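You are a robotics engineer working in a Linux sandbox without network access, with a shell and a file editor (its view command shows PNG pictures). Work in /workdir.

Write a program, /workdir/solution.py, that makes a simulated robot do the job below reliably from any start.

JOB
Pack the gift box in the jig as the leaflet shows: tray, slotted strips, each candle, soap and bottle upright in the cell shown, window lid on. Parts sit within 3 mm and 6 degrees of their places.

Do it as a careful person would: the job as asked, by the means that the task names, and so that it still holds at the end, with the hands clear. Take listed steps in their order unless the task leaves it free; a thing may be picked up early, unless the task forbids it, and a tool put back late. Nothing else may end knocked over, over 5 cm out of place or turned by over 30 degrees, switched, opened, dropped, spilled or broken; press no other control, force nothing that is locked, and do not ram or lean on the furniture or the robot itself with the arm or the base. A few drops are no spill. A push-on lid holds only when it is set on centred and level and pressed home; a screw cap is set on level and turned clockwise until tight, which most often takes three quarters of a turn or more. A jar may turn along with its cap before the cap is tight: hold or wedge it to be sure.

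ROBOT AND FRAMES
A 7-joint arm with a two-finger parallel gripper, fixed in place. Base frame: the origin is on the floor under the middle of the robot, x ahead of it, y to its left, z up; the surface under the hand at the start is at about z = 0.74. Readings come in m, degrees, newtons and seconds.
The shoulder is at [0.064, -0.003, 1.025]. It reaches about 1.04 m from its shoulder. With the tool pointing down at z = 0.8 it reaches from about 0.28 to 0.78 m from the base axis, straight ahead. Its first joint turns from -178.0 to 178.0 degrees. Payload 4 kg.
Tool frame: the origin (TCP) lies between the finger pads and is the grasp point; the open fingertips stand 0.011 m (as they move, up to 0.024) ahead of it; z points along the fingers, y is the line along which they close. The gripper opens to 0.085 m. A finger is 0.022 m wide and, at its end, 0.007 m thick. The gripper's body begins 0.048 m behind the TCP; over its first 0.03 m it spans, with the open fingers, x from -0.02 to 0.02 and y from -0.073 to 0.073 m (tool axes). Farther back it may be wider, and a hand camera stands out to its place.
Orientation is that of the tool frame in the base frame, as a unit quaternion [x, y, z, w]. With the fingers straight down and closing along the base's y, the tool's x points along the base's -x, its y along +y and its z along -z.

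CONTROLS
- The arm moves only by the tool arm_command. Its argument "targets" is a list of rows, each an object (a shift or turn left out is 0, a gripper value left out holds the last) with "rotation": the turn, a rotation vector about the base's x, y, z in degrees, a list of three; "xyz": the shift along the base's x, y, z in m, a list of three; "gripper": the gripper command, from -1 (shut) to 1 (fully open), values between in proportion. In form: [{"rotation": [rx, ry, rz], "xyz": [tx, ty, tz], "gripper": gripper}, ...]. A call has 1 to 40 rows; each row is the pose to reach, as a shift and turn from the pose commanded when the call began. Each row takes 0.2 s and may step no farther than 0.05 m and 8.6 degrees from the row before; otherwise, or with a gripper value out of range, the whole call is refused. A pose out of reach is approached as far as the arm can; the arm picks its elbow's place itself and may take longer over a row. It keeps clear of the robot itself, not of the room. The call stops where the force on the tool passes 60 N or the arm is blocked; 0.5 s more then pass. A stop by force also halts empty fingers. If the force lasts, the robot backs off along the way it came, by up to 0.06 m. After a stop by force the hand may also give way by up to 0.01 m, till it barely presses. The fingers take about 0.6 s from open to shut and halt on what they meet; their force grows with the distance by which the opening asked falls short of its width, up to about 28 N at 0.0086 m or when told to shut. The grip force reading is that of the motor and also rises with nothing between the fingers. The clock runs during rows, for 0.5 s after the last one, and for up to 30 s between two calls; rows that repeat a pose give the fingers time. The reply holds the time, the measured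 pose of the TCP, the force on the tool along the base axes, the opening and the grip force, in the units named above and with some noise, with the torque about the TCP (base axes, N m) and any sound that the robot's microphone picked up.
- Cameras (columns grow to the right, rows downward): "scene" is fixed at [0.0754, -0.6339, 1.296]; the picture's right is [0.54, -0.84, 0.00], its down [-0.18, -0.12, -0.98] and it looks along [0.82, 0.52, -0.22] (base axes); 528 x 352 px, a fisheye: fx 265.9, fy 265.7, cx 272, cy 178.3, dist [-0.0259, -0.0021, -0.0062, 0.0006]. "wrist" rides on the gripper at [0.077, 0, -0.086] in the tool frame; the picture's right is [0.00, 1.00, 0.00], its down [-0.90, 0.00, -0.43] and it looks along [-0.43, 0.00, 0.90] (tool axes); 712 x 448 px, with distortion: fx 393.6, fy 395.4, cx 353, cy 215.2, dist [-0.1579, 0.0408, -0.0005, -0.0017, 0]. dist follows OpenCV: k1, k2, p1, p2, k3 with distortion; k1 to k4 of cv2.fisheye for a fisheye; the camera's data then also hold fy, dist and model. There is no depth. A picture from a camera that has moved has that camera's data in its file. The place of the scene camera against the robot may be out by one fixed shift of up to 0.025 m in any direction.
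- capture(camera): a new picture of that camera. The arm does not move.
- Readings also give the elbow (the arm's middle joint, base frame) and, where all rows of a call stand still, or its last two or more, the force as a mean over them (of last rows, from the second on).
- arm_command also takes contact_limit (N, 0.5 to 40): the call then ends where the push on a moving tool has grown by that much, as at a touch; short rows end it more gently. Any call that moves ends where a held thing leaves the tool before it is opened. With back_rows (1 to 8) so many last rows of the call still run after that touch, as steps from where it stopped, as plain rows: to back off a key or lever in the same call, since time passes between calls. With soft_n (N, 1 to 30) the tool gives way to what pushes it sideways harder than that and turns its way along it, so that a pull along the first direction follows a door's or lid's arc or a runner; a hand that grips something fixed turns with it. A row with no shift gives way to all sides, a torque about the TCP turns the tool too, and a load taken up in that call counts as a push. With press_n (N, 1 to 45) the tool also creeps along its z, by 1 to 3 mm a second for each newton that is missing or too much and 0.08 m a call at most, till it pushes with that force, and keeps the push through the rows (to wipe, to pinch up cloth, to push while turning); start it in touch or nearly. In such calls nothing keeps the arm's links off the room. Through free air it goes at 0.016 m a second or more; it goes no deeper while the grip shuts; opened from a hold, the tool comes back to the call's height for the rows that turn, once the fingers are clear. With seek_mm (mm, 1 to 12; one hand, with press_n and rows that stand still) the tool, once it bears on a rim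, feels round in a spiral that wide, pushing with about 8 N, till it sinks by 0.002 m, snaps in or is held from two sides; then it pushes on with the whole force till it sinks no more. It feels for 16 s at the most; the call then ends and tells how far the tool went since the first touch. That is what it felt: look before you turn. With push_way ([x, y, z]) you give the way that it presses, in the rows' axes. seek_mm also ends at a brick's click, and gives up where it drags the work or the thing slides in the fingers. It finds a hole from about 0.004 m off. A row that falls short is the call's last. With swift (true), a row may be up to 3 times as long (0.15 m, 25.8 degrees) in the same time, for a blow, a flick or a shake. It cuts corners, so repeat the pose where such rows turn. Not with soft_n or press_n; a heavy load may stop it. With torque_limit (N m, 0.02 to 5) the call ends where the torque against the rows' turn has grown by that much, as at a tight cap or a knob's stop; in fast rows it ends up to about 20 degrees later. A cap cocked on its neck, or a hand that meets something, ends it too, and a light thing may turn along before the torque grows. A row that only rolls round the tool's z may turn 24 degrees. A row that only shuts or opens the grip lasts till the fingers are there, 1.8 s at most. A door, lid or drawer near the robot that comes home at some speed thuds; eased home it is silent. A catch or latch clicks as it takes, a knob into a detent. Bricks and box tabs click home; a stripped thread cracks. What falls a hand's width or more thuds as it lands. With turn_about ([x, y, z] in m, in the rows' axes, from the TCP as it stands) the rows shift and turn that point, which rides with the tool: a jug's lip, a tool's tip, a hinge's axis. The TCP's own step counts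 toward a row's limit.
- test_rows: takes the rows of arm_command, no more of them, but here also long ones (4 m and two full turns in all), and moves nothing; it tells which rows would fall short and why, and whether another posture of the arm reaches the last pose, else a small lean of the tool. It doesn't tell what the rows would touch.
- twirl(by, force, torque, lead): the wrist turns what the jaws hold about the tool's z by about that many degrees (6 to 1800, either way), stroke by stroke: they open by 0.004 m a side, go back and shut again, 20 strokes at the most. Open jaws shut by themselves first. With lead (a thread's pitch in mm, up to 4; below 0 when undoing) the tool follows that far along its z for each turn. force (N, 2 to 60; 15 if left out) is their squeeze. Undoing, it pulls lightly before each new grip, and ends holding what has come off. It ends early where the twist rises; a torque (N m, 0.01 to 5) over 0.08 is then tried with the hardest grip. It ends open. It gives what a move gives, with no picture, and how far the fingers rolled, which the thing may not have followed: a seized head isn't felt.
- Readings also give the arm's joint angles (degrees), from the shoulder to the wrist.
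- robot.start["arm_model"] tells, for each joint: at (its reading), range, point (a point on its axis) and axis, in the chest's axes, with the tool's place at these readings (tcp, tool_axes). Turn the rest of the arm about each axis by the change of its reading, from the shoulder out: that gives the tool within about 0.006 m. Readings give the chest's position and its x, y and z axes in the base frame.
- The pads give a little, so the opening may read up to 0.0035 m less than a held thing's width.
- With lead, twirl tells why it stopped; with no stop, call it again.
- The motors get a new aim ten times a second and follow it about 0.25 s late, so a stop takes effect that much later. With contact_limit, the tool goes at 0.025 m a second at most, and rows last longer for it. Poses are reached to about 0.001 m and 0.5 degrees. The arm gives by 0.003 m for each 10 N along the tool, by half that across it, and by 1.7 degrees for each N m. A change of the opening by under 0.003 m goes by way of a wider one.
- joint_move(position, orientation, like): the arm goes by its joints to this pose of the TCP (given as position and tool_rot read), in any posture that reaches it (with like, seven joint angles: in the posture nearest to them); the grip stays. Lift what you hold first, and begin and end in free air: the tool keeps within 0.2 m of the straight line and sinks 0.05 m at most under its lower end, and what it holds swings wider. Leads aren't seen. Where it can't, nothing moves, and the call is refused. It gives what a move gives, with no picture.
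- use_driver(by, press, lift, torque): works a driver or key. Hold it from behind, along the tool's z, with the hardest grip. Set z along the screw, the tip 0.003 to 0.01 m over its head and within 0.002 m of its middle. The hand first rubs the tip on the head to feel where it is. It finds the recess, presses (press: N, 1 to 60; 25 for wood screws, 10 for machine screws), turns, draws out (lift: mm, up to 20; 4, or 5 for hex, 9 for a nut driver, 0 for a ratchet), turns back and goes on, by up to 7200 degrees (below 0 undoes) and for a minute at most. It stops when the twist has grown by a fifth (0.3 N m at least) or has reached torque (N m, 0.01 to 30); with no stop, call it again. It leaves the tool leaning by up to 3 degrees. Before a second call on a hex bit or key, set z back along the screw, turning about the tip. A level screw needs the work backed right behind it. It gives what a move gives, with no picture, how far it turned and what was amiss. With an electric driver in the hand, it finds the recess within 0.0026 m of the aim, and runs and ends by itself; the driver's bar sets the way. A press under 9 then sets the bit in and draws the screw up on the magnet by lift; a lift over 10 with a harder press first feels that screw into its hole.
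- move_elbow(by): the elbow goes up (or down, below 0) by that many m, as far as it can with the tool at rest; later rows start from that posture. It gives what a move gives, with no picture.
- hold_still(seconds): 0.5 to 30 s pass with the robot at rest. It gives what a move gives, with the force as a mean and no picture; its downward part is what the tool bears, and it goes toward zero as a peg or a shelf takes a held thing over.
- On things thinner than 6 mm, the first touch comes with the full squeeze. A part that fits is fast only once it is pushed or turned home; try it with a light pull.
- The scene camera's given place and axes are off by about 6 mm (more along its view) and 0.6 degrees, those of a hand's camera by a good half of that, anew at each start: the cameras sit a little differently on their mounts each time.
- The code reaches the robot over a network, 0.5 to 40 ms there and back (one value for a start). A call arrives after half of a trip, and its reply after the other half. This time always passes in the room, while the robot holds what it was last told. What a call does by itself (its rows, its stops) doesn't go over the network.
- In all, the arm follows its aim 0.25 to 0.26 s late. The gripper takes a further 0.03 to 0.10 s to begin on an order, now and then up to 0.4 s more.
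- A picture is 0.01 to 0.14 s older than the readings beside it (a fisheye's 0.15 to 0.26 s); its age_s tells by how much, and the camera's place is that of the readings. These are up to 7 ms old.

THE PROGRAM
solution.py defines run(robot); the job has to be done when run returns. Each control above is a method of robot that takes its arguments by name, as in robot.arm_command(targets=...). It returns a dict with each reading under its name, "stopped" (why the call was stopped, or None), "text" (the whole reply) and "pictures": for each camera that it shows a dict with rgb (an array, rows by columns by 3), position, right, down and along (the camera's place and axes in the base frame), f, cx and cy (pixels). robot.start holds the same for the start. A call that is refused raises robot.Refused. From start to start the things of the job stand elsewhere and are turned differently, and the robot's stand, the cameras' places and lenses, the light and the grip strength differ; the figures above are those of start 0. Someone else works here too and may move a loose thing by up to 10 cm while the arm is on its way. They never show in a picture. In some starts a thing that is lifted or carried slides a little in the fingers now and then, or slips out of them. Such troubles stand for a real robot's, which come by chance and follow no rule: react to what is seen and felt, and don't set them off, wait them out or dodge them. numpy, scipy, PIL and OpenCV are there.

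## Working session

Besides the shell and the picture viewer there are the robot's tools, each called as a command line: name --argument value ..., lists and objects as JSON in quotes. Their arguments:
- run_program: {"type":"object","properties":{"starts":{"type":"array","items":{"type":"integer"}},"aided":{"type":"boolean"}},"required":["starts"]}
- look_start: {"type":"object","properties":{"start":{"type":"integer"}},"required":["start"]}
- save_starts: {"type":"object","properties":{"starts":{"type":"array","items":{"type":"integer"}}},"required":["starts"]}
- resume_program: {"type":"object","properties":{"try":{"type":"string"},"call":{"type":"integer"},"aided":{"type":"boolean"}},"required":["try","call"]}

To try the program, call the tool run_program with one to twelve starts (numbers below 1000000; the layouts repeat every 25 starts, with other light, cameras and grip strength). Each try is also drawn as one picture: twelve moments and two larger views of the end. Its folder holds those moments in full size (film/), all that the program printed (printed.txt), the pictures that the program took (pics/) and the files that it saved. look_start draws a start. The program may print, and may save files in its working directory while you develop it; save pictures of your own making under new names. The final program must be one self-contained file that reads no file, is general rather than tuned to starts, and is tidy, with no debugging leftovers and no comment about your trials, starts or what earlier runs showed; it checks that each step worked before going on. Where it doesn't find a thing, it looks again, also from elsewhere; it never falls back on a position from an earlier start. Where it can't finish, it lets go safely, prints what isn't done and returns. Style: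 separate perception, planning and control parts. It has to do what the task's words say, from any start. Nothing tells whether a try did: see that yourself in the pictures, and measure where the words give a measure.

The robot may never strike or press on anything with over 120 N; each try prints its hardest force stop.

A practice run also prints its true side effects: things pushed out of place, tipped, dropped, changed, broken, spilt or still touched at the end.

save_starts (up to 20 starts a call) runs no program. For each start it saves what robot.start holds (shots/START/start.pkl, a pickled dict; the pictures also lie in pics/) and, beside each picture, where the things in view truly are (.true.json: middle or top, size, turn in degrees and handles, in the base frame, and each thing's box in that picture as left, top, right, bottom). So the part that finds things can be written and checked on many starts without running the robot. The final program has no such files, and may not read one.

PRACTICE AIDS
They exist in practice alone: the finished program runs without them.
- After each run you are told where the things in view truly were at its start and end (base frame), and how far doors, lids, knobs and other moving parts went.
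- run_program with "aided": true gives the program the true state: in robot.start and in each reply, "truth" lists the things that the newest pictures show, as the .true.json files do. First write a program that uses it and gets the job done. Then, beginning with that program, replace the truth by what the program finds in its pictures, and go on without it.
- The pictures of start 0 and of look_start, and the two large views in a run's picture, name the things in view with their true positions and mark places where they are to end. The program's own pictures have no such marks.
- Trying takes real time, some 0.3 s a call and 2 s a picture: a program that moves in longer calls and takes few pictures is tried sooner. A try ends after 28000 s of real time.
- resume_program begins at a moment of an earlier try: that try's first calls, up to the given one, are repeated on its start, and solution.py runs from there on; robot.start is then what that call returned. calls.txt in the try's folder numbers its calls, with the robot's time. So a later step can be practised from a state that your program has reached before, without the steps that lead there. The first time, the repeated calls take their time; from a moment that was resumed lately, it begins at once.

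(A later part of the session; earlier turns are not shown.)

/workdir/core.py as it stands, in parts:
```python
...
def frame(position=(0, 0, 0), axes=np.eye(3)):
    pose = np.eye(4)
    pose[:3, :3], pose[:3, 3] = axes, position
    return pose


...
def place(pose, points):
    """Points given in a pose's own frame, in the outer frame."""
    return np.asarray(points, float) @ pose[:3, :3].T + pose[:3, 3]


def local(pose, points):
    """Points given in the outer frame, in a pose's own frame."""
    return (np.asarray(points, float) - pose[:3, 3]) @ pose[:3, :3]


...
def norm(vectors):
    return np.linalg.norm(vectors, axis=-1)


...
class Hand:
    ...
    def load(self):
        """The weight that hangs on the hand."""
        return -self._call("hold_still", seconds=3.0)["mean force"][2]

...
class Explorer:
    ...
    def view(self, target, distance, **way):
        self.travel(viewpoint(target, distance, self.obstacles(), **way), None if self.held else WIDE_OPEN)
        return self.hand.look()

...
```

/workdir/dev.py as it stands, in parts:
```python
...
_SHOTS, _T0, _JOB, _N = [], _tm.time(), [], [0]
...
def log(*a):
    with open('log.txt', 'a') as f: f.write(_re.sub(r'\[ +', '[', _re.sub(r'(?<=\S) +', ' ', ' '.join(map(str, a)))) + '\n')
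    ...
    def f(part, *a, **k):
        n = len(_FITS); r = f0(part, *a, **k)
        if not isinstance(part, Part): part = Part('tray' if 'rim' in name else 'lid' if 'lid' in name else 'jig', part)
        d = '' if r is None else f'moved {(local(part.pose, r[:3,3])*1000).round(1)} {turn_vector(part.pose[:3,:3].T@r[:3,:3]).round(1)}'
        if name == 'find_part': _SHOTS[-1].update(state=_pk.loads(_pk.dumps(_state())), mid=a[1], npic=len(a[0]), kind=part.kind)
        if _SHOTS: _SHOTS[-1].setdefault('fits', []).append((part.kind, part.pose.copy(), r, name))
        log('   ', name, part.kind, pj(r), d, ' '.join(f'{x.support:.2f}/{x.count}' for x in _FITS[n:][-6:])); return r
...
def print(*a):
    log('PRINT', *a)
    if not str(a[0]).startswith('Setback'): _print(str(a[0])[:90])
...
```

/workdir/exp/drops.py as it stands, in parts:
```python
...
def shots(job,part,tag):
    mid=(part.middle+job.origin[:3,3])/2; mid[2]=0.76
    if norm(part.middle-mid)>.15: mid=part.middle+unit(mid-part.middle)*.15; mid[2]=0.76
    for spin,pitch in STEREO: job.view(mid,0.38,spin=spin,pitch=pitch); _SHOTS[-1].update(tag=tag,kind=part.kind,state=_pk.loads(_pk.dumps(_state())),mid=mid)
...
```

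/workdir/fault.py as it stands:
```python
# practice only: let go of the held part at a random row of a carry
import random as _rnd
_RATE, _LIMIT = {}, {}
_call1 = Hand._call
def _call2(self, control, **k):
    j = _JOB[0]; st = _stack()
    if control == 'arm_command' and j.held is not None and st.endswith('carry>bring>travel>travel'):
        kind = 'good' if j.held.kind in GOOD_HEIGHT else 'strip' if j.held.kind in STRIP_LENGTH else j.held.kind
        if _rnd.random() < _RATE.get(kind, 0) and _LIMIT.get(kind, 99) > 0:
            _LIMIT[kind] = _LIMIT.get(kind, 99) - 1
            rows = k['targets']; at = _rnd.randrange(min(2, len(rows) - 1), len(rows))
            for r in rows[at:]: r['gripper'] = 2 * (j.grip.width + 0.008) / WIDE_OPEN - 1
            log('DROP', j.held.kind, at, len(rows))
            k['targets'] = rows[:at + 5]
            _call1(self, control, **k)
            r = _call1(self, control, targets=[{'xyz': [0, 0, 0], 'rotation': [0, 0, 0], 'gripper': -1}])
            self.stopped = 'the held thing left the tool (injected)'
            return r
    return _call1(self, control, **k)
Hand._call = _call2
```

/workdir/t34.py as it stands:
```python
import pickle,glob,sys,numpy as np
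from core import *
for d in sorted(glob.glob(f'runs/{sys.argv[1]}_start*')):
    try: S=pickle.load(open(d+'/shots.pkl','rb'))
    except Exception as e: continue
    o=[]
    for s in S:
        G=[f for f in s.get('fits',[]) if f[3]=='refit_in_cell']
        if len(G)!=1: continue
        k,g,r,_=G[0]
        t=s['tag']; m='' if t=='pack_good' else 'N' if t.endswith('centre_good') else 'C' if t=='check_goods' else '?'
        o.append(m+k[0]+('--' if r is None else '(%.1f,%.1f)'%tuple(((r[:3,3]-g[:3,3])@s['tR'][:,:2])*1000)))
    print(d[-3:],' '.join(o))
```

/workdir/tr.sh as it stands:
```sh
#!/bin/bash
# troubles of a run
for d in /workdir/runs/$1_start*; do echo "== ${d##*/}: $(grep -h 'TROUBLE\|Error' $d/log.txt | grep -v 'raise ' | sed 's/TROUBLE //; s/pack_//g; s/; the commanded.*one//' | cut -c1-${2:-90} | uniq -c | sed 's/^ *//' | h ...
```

run_program --starts '[109,110,111,112,113,114,115,116]' --aided true

```text
start 109: the program ran to its end; ended at 622 s after 420 calls; force stops 0; side effects: none; picture: runs/049_start109/film.png
truly, at the start (base frame, m): kraft tray middle [0.64, 0.305, 0.766], turned -45.0 degrees; long strip middle [0.065, 0.639, 0.762], turned -47.0 degrees; long strip middle [0.089, 0.661, 0.762], turned -47.0 degrees; short strip middle [-0.007, 0.571, 0.762], turned -47.0 degrees; short strip middle [0.017, 0.593, 0.762], turned -47.0 degrees; short strip middle [0.041, 0.616, 0.762], turned -47.0 degrees; green candle middle [0.219, 0.328, 0.766], turned -129.0 degrees; oil bottle middle [0.518, 0.221, 0.776], turned 60.0 degrees; pink soap middle [0.317, 0.192, 0.77], turned -113.0 degrees; green candle middle [0.787, 0.167, 0.766], turned -156.0 degrees; oil bottle middle [0.468, 0.049, 0.774],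 turned 55.0 degrees; pink soap middle [0.583, -0.008, 0.767], turned 132.0 degrees; green candle middle [0.506, 0.132, 0.772], turned 31.0 degrees; oil bottle middle [0.652, 0.032, 0.77], turned 163.0 degrees; pink soap middle [0.424, 0.257, 0.773], turned 96.0 degrees; green candle middle [0.575, 0.148, 0.772], turned 60.0 degrees
truly, at the end (base frame, m): kraft tray middle [0.347, 0.473, 0.774], turned -45.0 degrees; long strip middle [0.328, 0.455, 0.776], turned -45.0 degrees; long strip middle [0.365, 0.492, 0.776], turned -45.0 degrees; short strip middle [0.384, 0.436, 0.776], turned -135.0 degrees; short strip middle [0.347, 0.473, 0.776], turned -135.0 degrees; short strip middle [0.309, 0.511, 0.776], turned -135.0 degrees; green candle middle [0.254, 0.492, 0.784], turned -129.0 degrees; oil bottle middle [0.404, 0.492, 0.788], turned 90.0 degrees; pink soap middle [0.33, 0.417, 0.785], turned -113.0 degrees; green candle middle [0.365, 0.379, 0.784], turned -96.0 degrees; oil bottle middle [0.291, 0.454, 0.788], turned 115.0 degrees; pink soap middle [0.329, 0.492, 0.785], turned -169.0 degrees; green candle middle [0.365, 0.454, 0.784], turned 76.0 degrees; oil bottle middle [0.403, 0.417, 0.788], turned -153.0 degrees; pink soap middle [0.328, 0.566, 0.785], turned 126.0 degrees; green candle middle [0.366, 0.529, 0.784], turned 135.0 degrees
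The gift box is packed.

start 110: the program ran to its end; ended at 734 s after 503 calls; force stops 0; side effects: none; picture: runs/049_start110/film.png
truly, at the start (base frame, m): kraft tray middle [0.669, 0.281, 0.766], turned -45.0 degrees; long strip middle [0.128, 0.611, 0.762], turned -41.0 degrees; long strip middle [0.149, 0.635, 0.762], turned -41.0 degrees; short strip middle [0.062, 0.536, 0.762], turned -41.0 degrees; short strip middle [0.084, 0.561, 0.762], turned -41.0 degrees; short strip middle [0.106, 0.586, 0.762], turned -41.0 degrees; green candle middle [0.547, 0.123, 0.772], turned 125.0 degrees; oil bottle middle [0.273, 0.298, 0.77], turned 125.0 degrees; pink soap middle [0.76, 0.107, 0.767], turned -45.0 degrees; green candle middle [0.56, 0.022, 0.772], turned -45.0 degrees; oil bottle middle [0.428, 0.078, 0.77], turned 50.0 degrees; pink soap middle [0.464, 0.211, 0.773], turned 61.0 degrees; green candle middle [0.481, 0.03, 0.769], turned 52.0 degrees; oil bottle middle [0.561, 0.203, 0.776], turned -176.0 degrees; pink soap middle [0.474, 0.576, 0.767], turned 154.0 degrees; green candle middle [0.69, 0.011, 0.766], turned -48.0 degrees
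truly, at the end (base frame, m): kraft tray middle [0.384, 0.436, 0.774], turned -45.0 degrees; long strip middle [0.365, 0.417, 0.776], turned -45.0 degrees; long strip middle [0.403, 0.455, 0.776], turned -45.0 degrees; short strip middle [0.422, 0.398, 0.776], turned -135.0 degrees; short strip middle [0.346, 0.474, 0.776], turned 45.0 degrees; green candle middle [0.402, 0.492, 0.784], turned -160.0 degrees; oil bottle middle [0.441, 0.455, 0.788], turned 126.0 degrees; pink soap middle [0.364, 0.381, 0.785], turned -15.0 degrees; green candle middle [0.29, 0.454, 0.784], turned 14.0 degrees; oil bottle middle [0.327, 0.492, 0.788], turned 95.0 degrees; pink soap middle [0.477, 0.417, 0.785], turned 91.0 degrees; green candle middle [0.403, 0.417, 0.784], turned 158.0 degrees; oil bottle middle [0.44, 0.379, 0.788], turned -146.0 degrees; pink soap middle [0.364, 0.454, 0.785], turned 139.0 degrees; green candle middle [0.402, 0.343, 0.784], turned -5.0 degrees; oil bottle middle [0.326, 0.417, 0.788], turned 175.0 degrees
The gift box is packed.

start 111: the program ran to its end; ended at 594 s after 407 calls; force stops 0; side effects: none; picture: runs/049_start111/film.png
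truly, at the start (base frame, m): kraft tray middle [0.692, -0.156, 0.766], turned 77.0 degrees; long strip middle [0.502, 0.558, 0.762], turned -90.0 degrees; long strip middle [0.535, 0.558, 0.762], turned -90.0 degrees; short strip middle [0.403, 0.558, 0.762], turned -90.0 degrees; short strip middle [0.436, 0.558, 0.762], turned -90.0 degrees; short strip middle [0.469, 0.558, 0.762], turned -90.0 degrees; green candle middle [0.364, 0.006, 0.769], turned 165.0 degrees; oil bottle middle [0.537, 0.026, 0.776], turned -154.0 degrees; pink soap middle [0.532, -0.122, 0.773], turned -90.0 degrees; green candle middle [0.468, -0.06, 0.772], turned -161.0 degrees; oil bottle middle [0.387, 0.141, 0.77], turned -162.0 degrees; pink soap middle [0.694, 0.051, 0.773], turned -146.0 degrees; green candle middle [0.381, -0.13, 0.772], turned -78.0 degrees; oil bottle middle [0.391, -0.261, 0.77], turned -99.0 degrees; pink soap middle [0.42, 0.264, 0.767], turned 122.0 degrees; green candle middle [0.456, 0.002, 0.772], turned 10.0 degrees
truly, at the end (base frame, m): kraft tray middle [0.579, 0.236, 0.774], turned 90.0 degrees; long strip middle [0.553, 0.236, 0.776], turned -90.0 degrees; long strip middle [0.606, 0.236, 0.776], turned -90.0 degrees; short strip middle [0.579, 0.183, 0.776], turned 180.0 degrees; short strip middle [0.579, 0.236, 0.776], turned 180.0 degrees; short strip middle [0.579, 0.289, 0.776], turned 180.0 degrees; green candle middle [0.525, 0.158, 0.784], turned 165.0 degrees; oil bottle middle [0.58, 0.316, 0.788], turned -127.0 degrees; pink soap middle [0.632, 0.317, 0.785], turned -45.0 degrees; green candle middle [0.58, 0.21, 0.784], turned -101.0 degrees; oil bottle middle [0.632, 0.211, 0.788], turned -162.0 degrees; pink soap middle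 [0.631, 0.158, 0.785], turned -129.0 degrees; green candle middle [0.633, 0.264, 0.784], turned -4.0 degrees; oil bottle middle [0.526, 0.263, 0.788], turned -39.0 degrees; pink soap middle [0.579, 0.264, 0.785], turned 108.0 degrees; green candle middle [0.526, 0.317, 0.784], turned 39.0 degrees
The gift box is packed.

start 112: the program ran to its end; ended at 584 s after 373 calls; force stops 0; side effects: none; picture: runs/049_start112/film.png
truly, at the start (base frame, m): kraft tray middle [0.666, 0.422, 0.766], turned -43.0 degrees; long strip middle [0.1, 0.744, 0.762], turned -47.0 degrees; green candle middle [0.388, 0.321, 0.772], turned 130.0 degrees; oil bottle middle [0.655, 0.14, 0.77], turned 99.0 degrees; pink soap middle [0.584, 0.312, 0.773], turned 146.0 degrees; green candle middle [0.617, 0.088, 0.766], turned 43.0 degrees; oil bottle middle [0.233, 0.459, 0.77], turned 167.0 degrees; pink soap middle [0.705, 0.194, 0.767], turned 175.0 degrees; green candle middle [0.512, 0.209, 0.772], turned -43.0 degrees; oil bottle middle [0.303, 0.405, 0.77], turned 73.0 degrees; pink soap middle [0.462, 0.377, 0.773], turned 116.0 degrees; green candle middle [0.54, 0.273, 0.772], turned 25.0 degrees; oil bottle middle [0.556, 0.174, 0.776], turned -113.0 degrees; pink soap middle [0.648, 0.251, 0.773], turned -43.0 degrees
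truly, at the end (base frame, m): kraft tray middle [0.384, 0.577, 0.774], turned -45.0 degrees; long strip middle [0.365, 0.558, 0.776], turned -45.0 degrees; long strip middle [0.403, 0.596, 0.776], turned -45.0 degrees; short strip middle [0.421, 0.54, 0.776], turned -135.0 degrees; short strip middle [0.384, 0.577, 0.776], turned -135.0 degrees; short strip middle [0.346, 0.615, 0.776], turned -135.0 degrees; green candle middle [0.401, 0.634, 0.784], turned 161.0 degrees; oil bottle middle [0.439, 0.521, 0.788], turned 145.0 degrees; pink soap middle [0.364, 0.521, 0.785], turned 161.0 degrees; green candle middle [0.289, 0.597, 0.784], turned 103.0 degrees; oil bottle middle [0.327, 0.635, 0.788], turned 167.0 degrees; pink soap middle [0.365, 0.595, 0.785], turned -140.0 degrees; green candle middle [0.402, 0.484, 0.784], turned -13.0 degrees; oil bottle middle [0.439, 0.597, 0.788], turned 73.0 degrees; pink soap middle [0.476, 0.559, 0.785], turned 131.0 degrees; green candle middle [0.401, 0.559, 0.784], turned 55.0 degrees
The gift box is packed.

start 113: the program ran to its end; ended at 656 s after 430 calls; force stops 0; side effects: none; picture: runs/049_start113/film.png
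truly, at the start (base frame, m): kraft tray middle [0.675, 0.34, 0.766], turned -45.0 degrees; long strip middle [0.098, 0.695, 0.762], turned -45.0 degrees; long strip middle [0.122, 0.718, 0.762], turned -45.0 degrees; short strip middle [0.028, 0.625, 0.762], turned -45.0 degrees; short strip middle [0.052, 0.648, 0.762], turned -45.0 degrees; short strip middle [0.075, 0.672, 0.762], turned -45.0 degrees; green candle middle [0.263, 0.379, 0.766], turned -33.0 degrees; oil bottle middle [0.526, 0.218, 0.776], turned -38.0 degrees; pink soap middle [0.429, 0.221, 0.773], turned -153.0 degrees; green candle middle [0.526, 0.065, 0.77], turned 144.0 degrees; oil bottle middle [0.47, 0.11, 0.773], turned 143.0 degrees; pink soap middle [0.578, 0.26, 0.773], turned -20.0 degrees; green candle middle [0.708, 0.07, 0.766], turned -124.0 degrees; oil bottle middle [0.622, 0.023, 0.77], turned 57.0 degrees; pink soap middle [0.575, 0.146, 0.773], turned -58.0 degrees; green candle middle [0.33, 0.335, 0.766], turned 35.0 degrees
truly, at the end (base frame, m): kraft tray middle [0.384, 0.507, 0.774], turned -45.0 degrees; long strip middle [0.365, 0.488, 0.776], turned -45.0 degrees; long strip middle [0.402, 0.526, 0.776], turned -45.0 degrees; short strip middle [0.421, 0.469, 0.776], turned -135.0 degrees; short strip middle [0.384, 0.507, 0.776], turned -135.0 degrees; short strip middle [0.346, 0.545, 0.776], turned -135.0 degrees; green candle middle [0.401, 0.563, 0.784], turned -3.0 degrees; oil bottle middle [0.439, 0.526, 0.788], turned -8.0 degrees; pink soap middle [0.363, 0.601, 0.785], turned -124.0 degrees; green candle middle [0.402, 0.489, 0.784], turned -171.0 degrees; oil bottle middle [0.326, 0.489, 0.788], turned -171.0 degrees; pink soap middle [0.477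, 0.489, 0.785], turned 9.0 degrees; green candle middle [0.401, 0.412, 0.784], turned -61.0 degrees; oil bottle middle [0.44, 0.452, 0.788], turned 102.0 degrees; pink soap middle [0.364, 0.525, 0.785], turned -27.0 degrees; green candle middle [0.289, 0.526, 0.784], turned 51.0 degrees
The gift box is packed.

start 114: the program ran to its end; ended at 630 s after 425 calls; force stops 0; side effects: none; picture: runs/049_start114/film.png
truly, at the start (base frame, m): kraft tray middle [0.789, -0.192, 0.766], turned 151.0 degrees; long strip middle [0.549, 0.517, 0.762], turned -93.0 degrees; long strip middle [0.582, 0.515, 0.762], turned -93.0 degrees; short strip middle [0.45, 0.523, 0.762], turned -93.0 degrees; short strip middle [0.483, 0.521, 0.762], turned -93.0 degrees; short strip middle [0.516, 0.519, 0.762], turned -93.0 degrees; green candle middle [0.458, 0.208, 0.766], turned -88.0 degrees; oil bottle middle [0.789, 0.057, 0.77], turned 137.0 degrees; pink soap middle [0.597, -0.243, 0.773], turned -171.0 degrees; green candle middle [0.431, 0.04, 0.766], turned 37.0 degrees; oil bottle middle [0.458, 0.298, 0.77], turned 95.0 degrees; pink soap middle [0.448, -0.217, 0.773], turned -106.0 degrees; green candle middle [0.591, -0.184, 0.772], turned -4.0 degrees; oil bottle middle [0.672, -0.016, 0.776], turned 111.0 degrees; pink soap middle [0.435, 0.108, 0.767], turned -161.0 degrees; green candle middle [0.512, -0.24, 0.772], turned 2.0 degrees
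truly, at the end (base frame, m): kraft tray middle [0.63, 0.189, 0.774], turned -90.0 degrees; long strip middle [0.603, 0.188, 0.776], turned -90.0 degrees; long strip middle [0.656, 0.189, 0.776], turned -90.0 degrees; short strip middle [0.63, 0.135, 0.776], turned -180.0 degrees; short strip middle [0.63, 0.189, 0.776], turned -180.0 degrees; short strip middle [0.63, 0.242, 0.776], turned -180.0 degrees; green candle middle [0.576, 0.109, 0.784], turned -102.0 degrees; oil bottle middle [0.577, 0.214, 0.788], turned 152.0 degrees; pink soap middle [0.683, 0.268, 0.785], turned -126.0 degrees; green candle middle [0.682, 0.215, 0.784], turned 53.0 degrees; oil bottle middle [0.629, 0.268, 0.788], turned 80.0 degrees; pink soap middle [0.576, 0.162, 0.785], turned -75.0 degrees; green candle middle [0.575, 0.268, 0.784], turned 41.0 degrees; oil bottle middle [0.63, 0.108, 0.788], turned 126.0 degrees; pink soap middle [0.629, 0.216, 0.785], turned -161.0 degrees; green candle middle [0.63, 0.161, 0.784], turned 48.0 degrees
The gift box is packed.

start 115: the program ran to its end; ended at 599 s after 393 calls; force stops 0; side effects: none; picture: runs/049_start115/film.png
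truly, at the start (base frame, m): kraft tray middle [0.767, -0.15, 0.766], turned -101.0 degrees; long strip middle [0.566, 0.559, 0.762], turned -90.0 degrees; long strip middle [0.599, 0.559, 0.762], turned -90.0 degrees; short strip middle [0.467, 0.558, 0.762], turned -90.0 degrees; short strip middle [0.5, 0.558, 0.762], turned -90.0 degrees; short strip middle [0.533, 0.558, 0.762], turned -90.0 degrees; green candle middle [0.543, -0.197, 0.772], turned -21.0 degrees; oil bottle middle [0.465, 0.096, 0.77], turned -19.0 degrees; pink soap middle [0.724, 0.064, 0.771], turned 37.0 degrees; green candle middle [0.472, -0.205, 0.772], turned 135.0 degrees; oil bottle middle [0.781, 0.201, 0.77], turned 80.0 degrees; pink soap middle [0.498, -0.288, 0.767], turned -153.0 degrees; green candle middle [0.656, 0.067, 0.769], turned 90.0 degrees; oil bottle middle [0.568, -0.123, 0.776], turned -162.0 degrees; pink soap middle [0.6, 0.068, 0.77], turned -175.0 degrees; green candle middle [0.554, 0.005, 0.772], turned 166.0 degrees
truly, at the end (base frame, m): kraft tray middle [0.629, 0.238, 0.774], turned -90.0 degrees; long strip middle [0.603, 0.238, 0.776], turned -90.0 degrees; long strip middle [0.656, 0.238, 0.776], turned -90.0 degrees; short strip middle [0.63, 0.185, 0.776], turned -180.0 degrees; short strip middle [0.63, 0.238, 0.776], turned -180.0 degrees; short strip middle [0.63, 0.291, 0.776], turned -180.0 degrees; green candle middle [0.682, 0.264, 0.784], turned 54.0 degrees; oil bottle middle [0.629, 0.317, 0.788], turned -3.0 degrees; pink soap middle [0.682, 0.158, 0.785], turned 54.0 degrees; green candle middle [0.577, 0.317, 0.784], turned -165.0 degrees; oil bottle middle [0.576, 0.265, 0.788], turned 95.0 degrees; pink soap middle [0.682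, 0.318, 0.785], turned -93.0 degrees; green candle middle [0.576, 0.158, 0.784], turned 107.0 degrees; oil bottle middle [0.683, 0.212, 0.788], turned -132.0 degrees; pink soap middle [0.576, 0.212, 0.785], turned -160.0 degrees; green candle middle [0.629, 0.212, 0.784], turned -74.0 degrees
The gift box is packed.

start 116: the program ran to its end; ended at 553 s after 371 calls; force stops 0; side effects: none; picture: runs/049_start116/film.png
truly, at the start (base frame, m): kraft tray middle [0.715, 0.217, 0.766], turned -130.0 degrees; long strip middle [0.057, 0.589, 0.762], turned -44.0 degrees; long strip middle [0.08, 0.613, 0.762], turned -44.0 degrees; short strip middle [-0.011, 0.518, 0.762], turned -44.0 degrees; short strip middle [0.012, 0.542, 0.762], turned -44.0 degrees; short strip middle [0.034, 0.566, 0.762], turned -44.0 degrees; green candle middle [0.319, 0.179, 0.766], turned -116.0 degrees; oil bottle middle [0.25, 0.201, 0.77], turned -21.0 degrees; pink soap middle [0.492, 0.105, 0.773], turned -40.0 degrees; green candle middle [0.532, -0.084, 0.769], turned 171.0 degrees; oil bottle middle [0.191, 0.271, 0.77], turned 102.0 degrees; pink soap middle [0.519, 0.163, 0.773], turned -45.0 degrees; green candle middle [0.644, -0.045, 0.766], turned -168.0 degrees; oil bottle middle [0.467, 0.235, 0.776], turned 110.0 degrees; pink soap middle [0.5, 0.469, 0.767], turned -39.0 degrees; green candle middle [0.485, 0.027, 0.772], turned 97.0 degrees
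truly, at the end (base frame, m): kraft tray middle [0.347, 0.402, 0.774], turned -45.0 degrees; long strip middle [0.328, 0.384, 0.776], turned -45.0 degrees; long strip middle [0.366, 0.421, 0.776], turned -45.0 degrees; short strip middle [0.385, 0.365, 0.776], turned -135.0 degrees; short strip middle [0.347, 0.402, 0.776], turned -135.0 degrees; short strip middle [0.31, 0.44, 0.776], turned -135.0 degrees; green candle middle [0.253, 0.42, 0.784], turned -86.0 degrees; oil bottle middle [0.291, 0.458, 0.788], turned -6.0 degrees; pink soap middle [0.328, 0.42, 0.785], turned -10.0 degrees; green candle middle [0.366, 0.308, 0.784], turned -130.0 degrees; oil bottle middle [0.404, 0.421, 0.788], turned 87.0 degrees; pink soap middle [0.328, 0.495, 0.785], turned 0.0 degrees; green candle middle [0.366, 0.458, 0.784], turned -78.0 degrees; oil bottle middle [0.404, 0.345, 0.788], turned 125.0 degrees; pink soap middle [0.329, 0.345, 0.785], turned -54.0 degrees; green candle middle [0.366, 0.382, 0.784], turned -159.0 degrees
The gift box is packed.
```

```bash
cd /workdir; ./tr.sh 049; python3 t34.py 049; cat > t35.py <<'EOF'
# true end accuracy of the goods against the true tray, and the tray against the measured jig
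import pickle,glob,sys,numpy as np
from core import *
for d in sorted(glob.glob(f'runs/{sys.argv[1]}_start*')):
    S=pickle.load(open(d+'/shots.pkl','rb')); st=pickle.load(open(d+'/state_end.pkl','rb'))
    ch=[s for s in S if s['tag'].startswith('check_goods') and s.get('truth')]
    if not ch: continue
    last=ch[-3:]; things={}
    for s in last:
        for t in s['truth']:
            if t['centre'][2]>0.772 and norm((np.array(t['centre'])-st['jig'][:3,3])[:2])<0.12: things[(t['name'],tuple(np.round(local(st['jig'],t['centre'])[:2]/0.0265)))]=np.array(t['centre'])
    body=[c for (n,_),c in things.items() if 'strip' in n or 'tray' in n]
    tray=frame(np.mean(body,0),st['tray'][1][:3,:3])
    e=[local(tray,c)[:2]-np.array(k)*0.0265 for (n,k),c in things.items() if not('strip' in n or 'tray' in n or 'lid' in n)]
    e=np.array(e)*1000
    ms=[s for s in S if s['tag'].startswith('check_goods>measure_tray')][-1]['fits']
    off=local([f[2] for f in ms if f[3]=='refit_jig'][-1],[f[2] for f in ms if f[3]=='refit'][-1][:3,3])[:2]*1000
    print(d[-3:],len(body),len(e),'tray off',off.round(1),'vs tray max %.1f'%norm(e).max(),'vs jig max %.1f'%norm(e+off).max(),'mean',e.mean(0).round(1),'rounds',sum(s['tag']=='check_goods' for s in S))
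EOF
python3 t35.py 049
```

```text
== 049_start109: 
== 049_start110: 1 a move ended early (stopped in row 8: the held thing left the tool) | good>carry>bring>tra|
== 049_start111: 1 a move ended early (stopped in row 7: the held thing left the tool) | strip>carry>bring>tr|
== 049_start112: 
== 049_start113: 1 the fingers missed the candle | good>fetch>take|
== 049_start114: 
== 049_start115: 
== 049_start116: 
109 Ns(-0.7,0.6) Nc(-1.6,1.3) Nc(-0.6,0.5) Nb(-0.6,1.2) Ns(-1.7,1.0) Nb(-1.3,0.4) Ns(-1.9,1.0) Ns(-1.5,1.3) Ns(-0.5,0.9) Nc(-1.8,0.7) Nb(-0.3,-0.2) Nc(-0.1,1.0) Nb(-1.0,0.5) Ns(0.4,1.3) Nc(-1.1,0.8)
110 Ns(-0.2,-0.4) Nc(1.7,-0.6) Nb(1.4,-0.2) Ns(-0.9,-1.1) Nb(0.8,-0.7) Ns(-0.5,-0.5) Nc(2.0,-0.5) Nc(0.3,0.1) Nb(-0.3,-0.2) Nc(1.7,-0.8) Nb(-0.4,-1.3) Ns(-1.1,0.2) Nc(1.4,-1.1)
111 Ns(-0.9,-1.1) Nc(1.8,-0.1) Nb(1.4,-1.2) Ns(0.9,0.6) Nb(0.0,0.5) Ns(0.6,-1.5) Nc(0.7,0.8) Nb(1.4,1.2) Nc(1.5,0.2) Nb(0.3,-0.2) Ns(1.0,-0.8) Nc(1.7,-1.2) Nc(0.2,-1.3)
112 Ns(-0.5,-1.2) Nc(0.3,-1.6) Nb(0.3,-1.2) Ns(-0.0,-1.4) Nb(1.2,-0.4) Ns(-0.8,-0.4) Nc(0.6,-1.4) Nb(0.8,-2.0) Nb(0.1,-0.9) Nc(1.5,-0.5) Nb(1.1,-0.7) Ns(0.5,-1.3) Nc(1.1,-0.7)
113 Ns(-0.7,-1.4) Nc(0.4,-1.1) Nb(0.5,-0.4) Ns(0.7,-0.7) Nb(0.9,-1.8) Nb(1.0,-0.5) Ns(-0.3,-1.1) Nc(1.5,-0.6) Nb(1.0,-0.5) Nc(0.7,-1.2) Nb(1.3,-1.1) Ns(-0.8,-0.7) Nc(2.0,-1.1) Nc(-0.4,-1.3)
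114 Ns(0.7,0.3) Nc(0.6,0.8) Nb(0.7,0.6) Ns(-0.9,-1.5) Ns(-0.6,1.0) Nb(0.9,-1.0) Nb(-0.4,0.1) Ns(-1.0,0.2) Nc(0.6,0.6) Nb(0.7,0.7) Nc(-0.4,1.1) Nb(1.2,1.1) Ns(-0.6,0.3) Nc(-0.9,0.0)
115 Ns(-0.4,0.2) Nc(-0.2,0.0) Nb(0.1,-0.0) Ns(-0.9,-0.4) Nb(-0.7,0.4) Ns(0.3,0.8) Nc(1.0,-0.7) Nb(0.3,0.5) Nc(0.2,0.3) Nb(1.1,0.8) Ns(0.3,-0.7) Nc(-0.5,-0.7) Nb(-0.2,0.1)
116 Ns(-1.1,0.6) Nc(-0.2,0.5) Nb(0.1,0.7) Ns(-0.8,0.5) Nb(-0.5,0.5) Ns(-1.2,0.0) Nc(-1.0,-0.6) Nb(-1.0,-0.2) Nc(1.0,0.3) Nb(-1.6,-0.7) Ns(-0.7,0.2) Nc(-0.1,-0.1)
109 6 10 tray off [-0.9  0.9] vs tray max 2.0 vs jig max 2.3 mean [0.7 0.1] rounds 6
110 6 10 tray off [1.  0.7] vs tray max 1.8 vs jig max 2.0 mean [-0.3 -0.4] rounds 9
111 6 10 tray off [0.9 0.3] vs tray max 1.9 vs jig max 1.3 mean [-1.2 -0.1] rounds 6
112 6 10 tray off [0.9 0.9] vs tray max 1.8 vs jig max 1.8 mean [-1.1 -0.4] rounds 3
113 6 10 tray off [0.8 0.9] vs tray max 2.0 vs jig max 1.7 mean [-0.8 -0.5] rounds 3
114 6 10 tray off [-0.6  0.7] vs tray max 1.5 vs jig max 1.5 mean [ 0.2 -0.6] rounds 3
115 6 10 tray off [-0.1  1. ] vs tray max 1.4 vs jig max 1.7 mean [ 0.  -0.5] rounds 6
116 6 10 tray off [-0.6  1. ] vs tray max 1.6 vs jig max 1.3 mean [ 0.7 -0.6] rounds 6
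```

View /workdir/runs/049_start110/film.png

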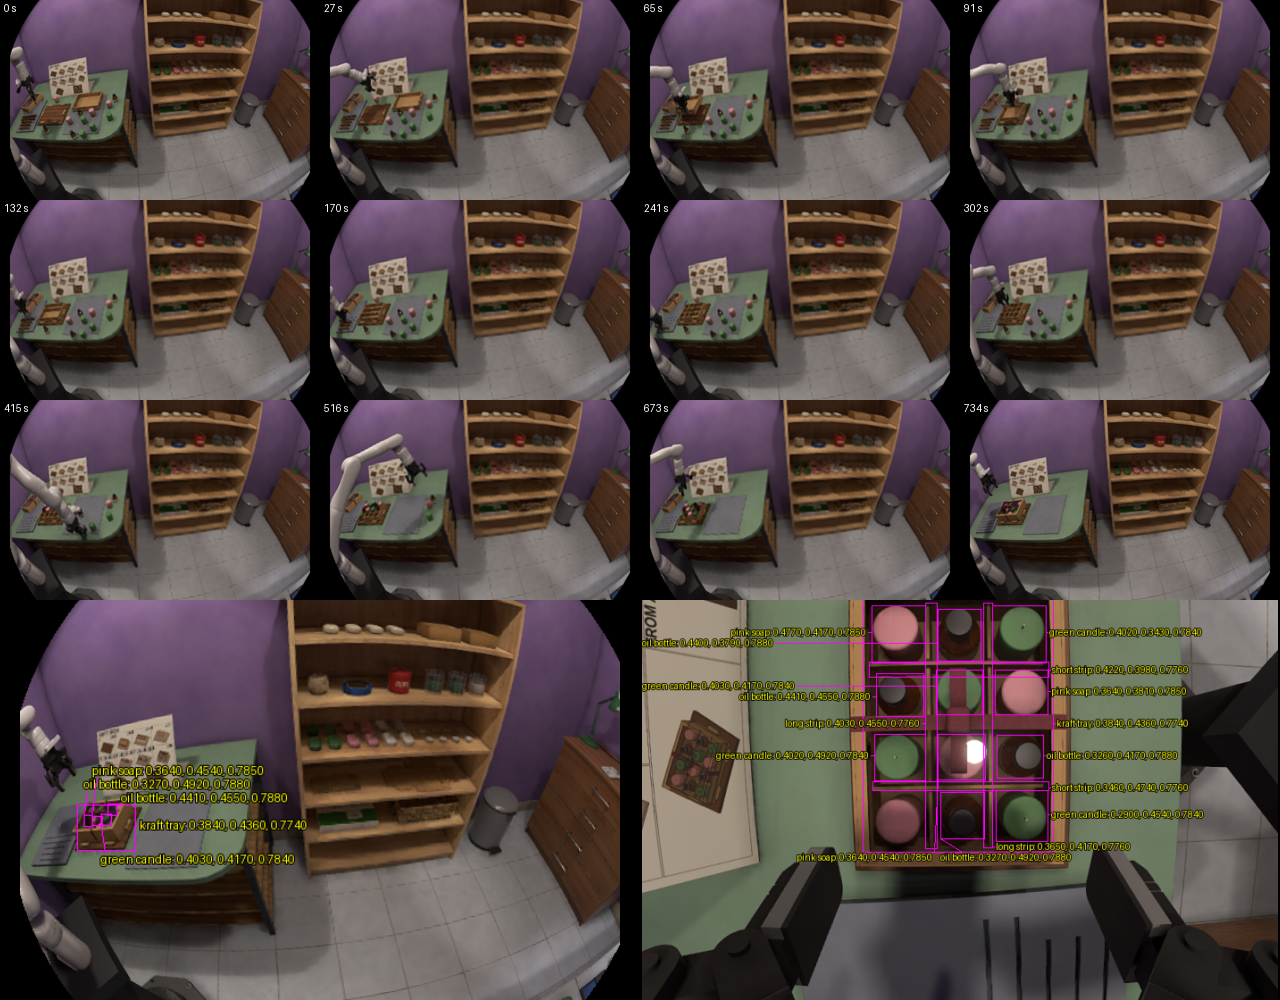

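```bash
cd /workdir && python3 - <<'EOF'
import pickle
S=pickle.load(open('runs/049_start109/shots.pkl','rb'))
for i,s in enumerate(S):
    L=[t for t in s['truth'] if 'lid' in t['name']]
    if L: print(i,s['tag'],len(s['truth']),L)
EOF
cat res.py; tail -3 runs/049_start109/calls.txt; tail -3 runs/049_start112/calls.txt
```

```text
"res.py RUN START CHECKPOINTNAME body.py : body defines go(job)"
import sys,glob,pickle,numpy as np,build
run,start,name,body=sys.argv[1:5]
if name.isdigit():
    f=f'runs/{int(run):03d}_start{start}/shots.pkl'; sh=pickle.load(open(f,'rb'))[int(name)]; s=dict(sh['state'],call=sh['call'],step=5)
else:
    f=sorted(glob.glob(f'runs/{int(run):03d}_start{start}/state_{name}*.pkl'))[0]; s=pickle.load(open(f,'rb'))
def L(x):
    if isinstance(x,np.ndarray): return x.tolist()
    if isinstance(x,dict): return {k:L(v) for k,v in x.items()}
    if isinstance(x,(list,tuple)): return [L(v) for v in x]
    return x
src=build.core()+'\n\n'+open('dev.py').read()+'\n'+''.join(open(b).read()+'\n' for b in sys.argv[4:])+f'''
_STATE={L(s)!r}
class _R:
    def __init__(s,r):
        s._r=r; s.start=dict(r.arm_command(targets=[{{}}])); s.start['pictures']=r.capture(camera='wrist')['pictures']
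    def __getattr__(s,n): return getattr(s._r,n)
_run0=_main
def _main(robot):
    global Packer
    job=Packer(_R(robot)); restore(job,_STATE); _N[0]=_STATE['call']+2
    Packer=lambda robot: job
    go(job) if 'go' in globals() else _run0(robot)
'''
open('solution.py','w').write(src); compile(src,'s','exec'); print('try',f.split('/')[1],'call',s['call'])
418 620.0 s arm_command
419 621.5 s arm_command
420 621.5 s capture
371 583.0 s arm_command
372 584.5 s arm_command
373 584.5 s capture
```

```bash
cd /workdir && cat > exp/lidtruth.py <<'EOF'
def go(job):
    for off in ((0.22,0,0),(-0.22,0,0),(0,-0.17,0),(0.26,0,0),(-0.26,0,0)):
        job.view(place(job.jig,off),0.22,pitch=0,spin=0)
        T=_SHOTS[-1]['truth']; log('TRUTH',len(T),[(t['name'],t['centre'],t.get('tilt'),t.get('foot_top_z')) for t in T if 'lid' in t['name'] or 'tray' in t['name'] or 'strip' not in t['name'] and t['name'].split()[-1] not in ('candle','soap','bottle')])
EOF
python3 res.py 49 112 end exp/lidtruth.py; python3 - <<'EOF'
import json,glob
names=set()
for f in glob.glob('/workdir/shots/*/pics/*.true.json'):
    names|={t['name'] for t in json.load(open(f))['things']}
print(names)
EOF
```

```text
try 049_start112 call 373
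{'long strip', 'short strip', 'oil bottle', 'pink soap', 'kraft tray', 'green candle'}
```

```bash
cd /workdir && echo "_RATE.update(good=0.3, lid=0.9); _LIMIT.update(good=3, lid=1)" > cfg.py && python3 build.py dev.py fault.py cfg.py && sed -n 1,260p src/26_tumbled.py
```

```text
# ======================================================================================
# Perception: parts that have fallen, in any pose
# ======================================================================================

SEARCH_RADIUS = 0.17
WIRE_FRAME = {
    "tray": [box(TRAY_HALF, 0, TRAY_STEP), box(RIM_OUTER, TRAY_STEP, TRAY_HEIGHT), box(RIM_INNER, TRAY_FLOOR, TRAY_HEIGHT)],
    "lid": [box(LID_HALF, 0, LID_HEIGHT), box(LID_HALF - LID_FRAME, LID_HEIGHT, LID_HEIGHT)],
    "jig": [box(JIG_HALF, -JIG_THICKNESS, 0), box(BLOCK_OUTER, 0, BLOCK_HEIGHT)],
    **{kind: [box((length / 2, STRIP_THICKNESS / 2), 0, STRIP_HEIGHT)] for kind, length in STRIP_LENGTH.items()},
}


def unexplained(picture, known):
    """A picture in which the straight edges of known things are blanked out."""
    blanked = copy(picture)
    blanked.free = picture.free.copy()
    for part in known:
        for corners in WIRE_FRAME.get(part.kind, []):
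            for axis, corner in product(range(3), product(*corners.T)):
                points = np.tile(corner, (9, 1))
                points[:, axis] = np.linspace(*corners[:, axis], 9)
                pixels = np.clip(picture.project(place(part.pose, points)), -3000, 3000)
                cv2.polylines(blanked.free, [np.round(pixels).astype(np.int32)], False, 0, 4)
    return blanked


def straight_edges(picture):
    """For each straight edge beside something brown, the rays to its two ends."""
    detector = cv2.createLineSegmentDetector()
    images = np.clip((picture.logs.mean(axis=2) - 2.4) * 80, 0, 255), picture.colour("brown") * 255
    found = [detector.detect(image.astype(np.uint8))[0] for image in images]
    ends = np.concatenate([np.zeros((0, 2, 2))] + [lines.reshape(-1, 2, 2) for lines in found if lines is not None])
    ends = ends[norm(ends[:, 1] - ends[:, 0]) > 24]
    if not len(ends):
        return np.zeros((0, 2, 3))
    beside = ends.mean(axis=1)[:, None] + (unit(ends[:, 1] - ends[:, 0])[:, ::-1] * (1, -1))[:, None] * [[-2], [2]]
    shown = picture.shows(ends[:, :1] + (ends[:, 1:] - ends[:, :1]) * np.linspace(0, 1, 9)[:, None]).mean(axis=1)
    ends = ends[(picture.read(picture.colour("brown"), beside).max(axis=1) > 0.5) & (shown > 0.3)]
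    return picture.rays(ends).reshape(-1, 2, 3) if len(ends) else np.zeros((0, 2, 3))


def contrast(pictures, starts, ends):
    """From 0 to 1, how clearly lines in space show as edges in the pictures."""
    points = starts[:, None] + (ends - starts)[:, None] * np.linspace(0.05, 0.95, 8)[:, None]
    total = 0
    for picture in pictures:
        pixels = picture.project(points)
        step = 1.5 * (unit(pixels[:, -1] - pixels[:, 0])[:, ::-1] * (1, -1))[:, None]
        fall = norm(picture.read(picture.logs, pixels + step) - picture.read(picture.logs, pixels - step))
        total = total + np.where(picture.shows(pixels), np.minimum(fall / 0.25, 1), 0.3).mean(axis=1)
    return total / len(pictures)


def stereo_lines(pictures):
    """The two ends of each straight edge that pairs up between pictures."""
    lines = []
    for (first, rays), (second, others) in permutations([(picture, straight_edges(picture)) for picture in pictures], 2):
        planes = unit(np.cross(others[:, 0], others[:, 1]))
        slant = np.einsum("aek,bk->abe", rays, planes)
        depth = (planes @ (second.eye - first.eye))[:, None] / np.where(np.abs(slant) < 0.05, np.nan, slant)
        ends = first.eye + depth[..., None] * rays[:, None]
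        middle = unit(ends.mean(axis=2) - second.eye)
        overlap = np.sum(middle * unit(others.sum(axis=1)), axis=2) > np.sum(others[:, 0] * others[:, 1], axis=1)
        lines.append(ends[overlap & np.all(np.abs(ends[..., 2] - TABLE_HEIGHT - 0.07) < 0.072, axis=2)])
    lines = np.concatenate(lines)
    return lines[contrast(pictures, lines[:, 0], lines[:, 1]) > 0.45] if len(lines) else lines


def loose_strip_outline(kind):
    half = np.array([STRIP_LENGTH[kind], STRIP_THICKNESS]) / 2
    places, low, high = SLOTS[kind]

    def outline(eye):
        edges, face = silhouette([box(half, 0, STRIP_HEIGHT)], eye, "any", 5 * MM), np.sign(eye[1]) * half[1]
        if abs(eye[1]) > 0.25 * norm(eye):
            for x, side in product(places, (-1, 1)):
                edge = x + side * SLOT_WIDTH / 2
                edges.append(line((edge, face, low), (edge, face, high), -side * X, "bright", 3 * MM))
        return edges
    return outline


def depth_in(obstacles, points):
    """How deep each point lies in the obstacles; below 0 if it is clear of them."""
    return -np.min([distances(solid, points) for solid in obstacles], axis=0)


def strip_guesses(pictures, centre, obstacles):
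    """Poses in which both long edges of a strip would lie on edges in the pictures."""
    lines = stereo_lines(pictures)
    lines = lines[(depth_in(obstacles, lines.mean(axis=1)) < 0.5 * MM) & (norm(lines.mean(axis=1) - centre) < SEARCH_RADIUS)]
    if not len(lines):
        return []
    along = unit(lines[:, 1] - lines[:, 0])
    side = unit(np.cross(along, Z))
    rolls = np.radians(np.arange(0, 360, 5))[:, None]
    ups = np.cos(rolls) * side[:, None] + np.sin(rolls) * np.cross(along, side)[:, None]
    opposite = lines[:, None] + STRIP_HEIGHT * ups[:, :, None]
    score = np.array([contrast(pictures, *opposite[:, k].swapaxes(0, 1)) for k in range(len(rolls))]).T
    face = lines.mean(axis=1)[:, None, None] + STRIP_HEIGHT * ups[:, :, None] * [[0.15], [0.5], [0.85]]
    score += contrast(pictures, lines[:, 0], lines[:, 1])[:, None] + 0.5 * evidence(pictures, "brown", face.reshape(len(lines), -1, 3), strict=False).reshape(face.shape[:3]).mean(axis=2)
    score[depth_in(obstacles, face).max(axis=2) > 0.5 * MM] = 0
    guesses = []
    for index, roll in zip(*np.unravel_index(np.argsort(-score, axis=None)[:4000], score.shape)):
        pose = pointing(lines[index].mean(axis=0), ups[index, roll], along[index])
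        rails = place(pose, [0 * Z, STRIP_HEIGHT * Z, 0.03 * X + STRIP_HEIGHT * Z / 2])
        if len(guesses) < 60 and not any(np.all(np.abs(local(other, rails) - STRIP_HEIGHT * Z / 2) < (0.09, 3.5 * MM, 0.021)) for other in guesses):
            guesses.append(pose)
    return guesses


def slot_contrast(strip, pictures):
    """How clearly a strip's face is broken where its slots would be."""
    places, low, high = SLOTS[strip.kind]
    points = np.array([[(x + side, 0, z) for side in np.arange(-4, 5) * MM] for x in places for z in np.linspace(low, high, 9)[2:-2]])
    contrasts = [0.1]
    for picture in pictures:
        eye, pixels = local(strip.pose, picture.eye), picture.project(place(strip.pose, points))
        if abs(eye[1]) > 0.2 * norm(eye):
            values = picture.read(picture.logs, pixels)
            ridge = np.minimum(norm(values - values[:, :1]), norm(values - values[:, -1:])).max(axis=1)
            contrasts.extend(np.minimum(ridge, 0.5)[picture.shows(pixels).all(axis=1)])
    return np.mean(contrasts)


def merit(fit):
    return fit.count * (2 - 1 / max(fit.support, 0.1))


def squared_up(strip):
    """A strip that is seen nearly on edge or nearly flat is so, since nothing holds it askew."""
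    on_edge = pointing(strip.top, np.cross(strip.pose[:3, 0], np.cross(Z, strip.pose[:3, 0])), strip.pose[:3, 0])
    roll = bearing(on_edge[:3, [2, 1]].T @ strip.pose[:3, 2])
    if abs(roll) < 12:
        return swung(strip.pose, strip.top, strip.pose[:3, 0] * roll)
    return swung(strip.pose, strip.middle, strip.pose[:3, 0] * wrap(roll - 90, 180)) if abs(abs(roll) - 90) < 5 else strip.pose


def find_strip(kind, pictures, centre, known, fixtures):
    """The pose of a strip that lies in any way near a centre, and is not one of the known parts, or None."""
    obstacles = fixtures + [solid for part in known if part.kind in BODY for solid in solids(part)]
    whole, pictures = pictures, [unexplained(picture, known) for picture in pictures]
    outline, body = loose_strip_outline(kind), part_skin(kind) * (1, 0, 1)
    slides = np.arange(-0.09, 0.091, 0.0025)
    guesses = [pose @ flip for pose in strip_guesses(pictures, centre, obstacles) for flip in (frame(), upturn(kind))]
    ranked = [rank for pose in guesses if tilt(pose) < 140
              for rank in rank_edges([pose], np.outer(slides, pose[:3, 0]), outline, pictures, 1.5 * MM)]
    fits = []
    for _, pose in sorted(ranked, key=lambda rank: -rank[0])[:30]:
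        fit = fit_edges(pose, outline, pictures, 3 * MM, slack(6, 3, 3, 6, 2, 2))
        points = place(fit.pose, body)
        depth = depth_in(obstacles, points)
        twin = any(np.mean(depth_in(solids(part), points) > -4 * MM) > 0.7 for part in known if part.kind in STRIP_LENGTH)
        if fit.support > 0.55 and fit.count > 40 and np.median(depth) < 2 * MM and depth.max() > -6 * MM and not twin:
            fits.append(fit)
    if not fits:
        return None
    best = max(fits, key=merit).pose
    both = [Part(kind, best @ flip) for flip in (frame(), upturn(kind))]
    pose = squared_up(max(both, key=lambda strip: slot_contrast(strip, whole) * (0.4 if tilt(strip.pose) > 135 else 1)))
    sunk = np.quantile(depth_in(obstacles, place(pose, part_skin(kind))), 0.9)
    return raised(pose, np.clip(sunk, 0, 4 * MM)) if tilt(pose) > 45 else pose


def corner_guesses(pictures, half, height):
    """Poses in which a corner of a box's top would lie on two edges in the pictures, the likeliest first."""
    lines = stereo_lines(pictures)
    lengths = norm(lines[:, 1] - lines[:, 0])
    lines = lines[np.argsort(-lengths)[:min(700, np.sum(lengths > 0.04))]]
    middles, ways = lines.mean(axis=1), unit(lines[:, 1] - lines[:, 0])
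    first, second = np.nonzero(np.abs(ways @ ways.T) < 0.1)
    gap, up = middles[second] - middles[first], np.cross(ways[first], ways[second])
    x, y = (ways[index] * np.sum(sense * gap * ways[index], axis=1, keepdims=True) for index, sense in ((first, -1), (second, 1)))
    centres = middles[first] - x + unit(x) * half[0] + unit(y) * half[1]
    keep = (np.abs(np.sum(gap * up, axis=1)) < 6 * MM) & (np.abs(up[:, 2]) > 0.5) & (norm(x) < 2 * half[0]) & (norm(y) < 2 * half[1])
    centres, x, y, up = centres[keep], unit(x[keep]), unit(y[keep]), (up * np.sign(up[:, 2:]))[keep]
    if not len(centres):
        return []
    corners = [centres + a * half[0] * x + b * half[1] * y for a, b in ((1, 1), (1, -1), (-1, -1), (-1, 1), (1, 1))]
    score = sum(contrast(pictures, start, end) for start, end in zip(corners, corners[1:]))
    guesses = []
    for index in np.argsort(-score):
        pose = pointing(centres[index] - unit(up[index]) * height, up[index], x[index])
        if len(guesses) < 12 and all(apart(pose, other)[0] > 6 * MM for other in guesses):
            guesses.append(pose)
    return guesses


def find_tumbled_box(kind, pictures, centre, known):
    """The pose of the tray or the lid, which may rest askew on other things, or None."""
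    find, refine, half = (find_tray, refine_tray, RIM_OUTER) if kind == "tray" else (find_lid, refine_lid, LID_HALF)
    blanked = [unexplained(picture, known) for picture in pictures]
    fits = [refine(guess, pictures, 6 * MM) for guess in corner_guesses(blanked, half, HEIGHT[kind])]
    fit = best_fit([fit for fit in fits + [find(pictures, centre, SEARCH_RADIUS)] if fit], support=0.45, count=120)
    return None if fit is None else fit.pose


def directions(count):
    """Unit vectors spread evenly over the sphere, from up to down."""
    height = 1 - (2 * np.arange(count) + 1) / count
    angle = np.arange(count) * np.pi * (3 - np.sqrt(5))
    return np.column_stack([np.sqrt(1 - height ** 2) * np.cos(angle), np.sqrt(1 - height ** 2) * np.sin(angle), height])


def colour_blobs(kind, pictures, centre, known):
    """Points near a centre where all pictures show a good's colour that no known good accounts for."""
    grid = np.stack([ground_grid(centre, SEARCH_RADIUS, TABLE_HEIGHT + z, 5 * MM) for z in np.arange(0.015, 0.11, 5 * MM)])
    stack = []
    for picture in pictures:
        match = picture.colour(GOOD_COLOUR[kind]) * picture.free
        for other in known:
            if other.kind == kind:
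                pixels = np.clip(picture.project(place(other.pose, part_skin(kind))), -3000, 3000)
                cv2.fillConvexPoly(match, cv2.convexHull(pixels.astype(np.int32)), 0)
        match, pixels = cv2.GaussianBlur(match, (0, 0), 0.011 * picture.focal[0] / norm(centre - picture.eye)), picture.project(grid)
        stack.append(np.where(picture.shows(pixels), picture.read(match, pixels), np.nan))
    seen = np.isfinite(stack).sum(axis=0)
    score = np.nanprod(stack, axis=0) ** (1 / np.maximum(seen, 1)) * (seen > 1) * (seen / len(pictures)) ** 0.5
    for _ in range(3):
        at = np.unravel_index(score.argmax(), score.shape)
        if score[at] < (0.1 if kind == "bottle" else 0.2):
            return
        yield grid[at]
        score[norm(grid - grid[at]) < 0.03] = 0


def find_tumbled_good(kind, pictures, centre, known):
    """The pose of a good that rests in any way near a centre, and is not one of the known parts, or None."""
    outline, ticks = good_outline(kind), np.arange(-12, 13, 4) * MM
    mark = BOTTLE_SHOULDER if kind == "bottle" else GOOD_HEIGHT[kind] / 2
    axes = [Z, *directions(160)[:140 if kind == "bottle" else 84]]
    fits = []
    for spot in colour_blobs(kind, pictures, centre, known):
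        covers = [part for part in known if part.kind in BODY and norm(part.middle - spot) < 0.15]
        poses = [pointing(spot - mark * axis, axis) for axis in axes]
        for guess in scan_edges(poses, np.array(list(product(ticks, repeat=3))), outline, pictures, 3 * MM)[:6]:
            rough = fit_edges(guess, outline, pictures, 5 * MM, slack(5, 5, 5, 10, 10, 0.01))
            fit = refine_good(kind, rough.pose, pictures, covers=covers)
            if tilt(fit.pose) < 14:
                erect = frame(place(fit.pose, 0.04 * Z) - 0.04 * Z)
                erect = refine_good(kind, erect, pictures, slack(5, 5, 4, 0.1, 0.1, 0.01), covers)
                fits.append(erect._replace(count=1.12 * erect.count))
            fits.append(fit)
    fits = [fit for fit in fits if all(norm(Part(kind, fit.pose).middle - part.middle) > 0.028 for part in known if part.kind in GOOD_HEIGHT)]
    fit = best_fit(fits, support=0.45, count=35)
    return None if fit is None else with_top_up(Part(kind, fit.pose), pictures).pose
```

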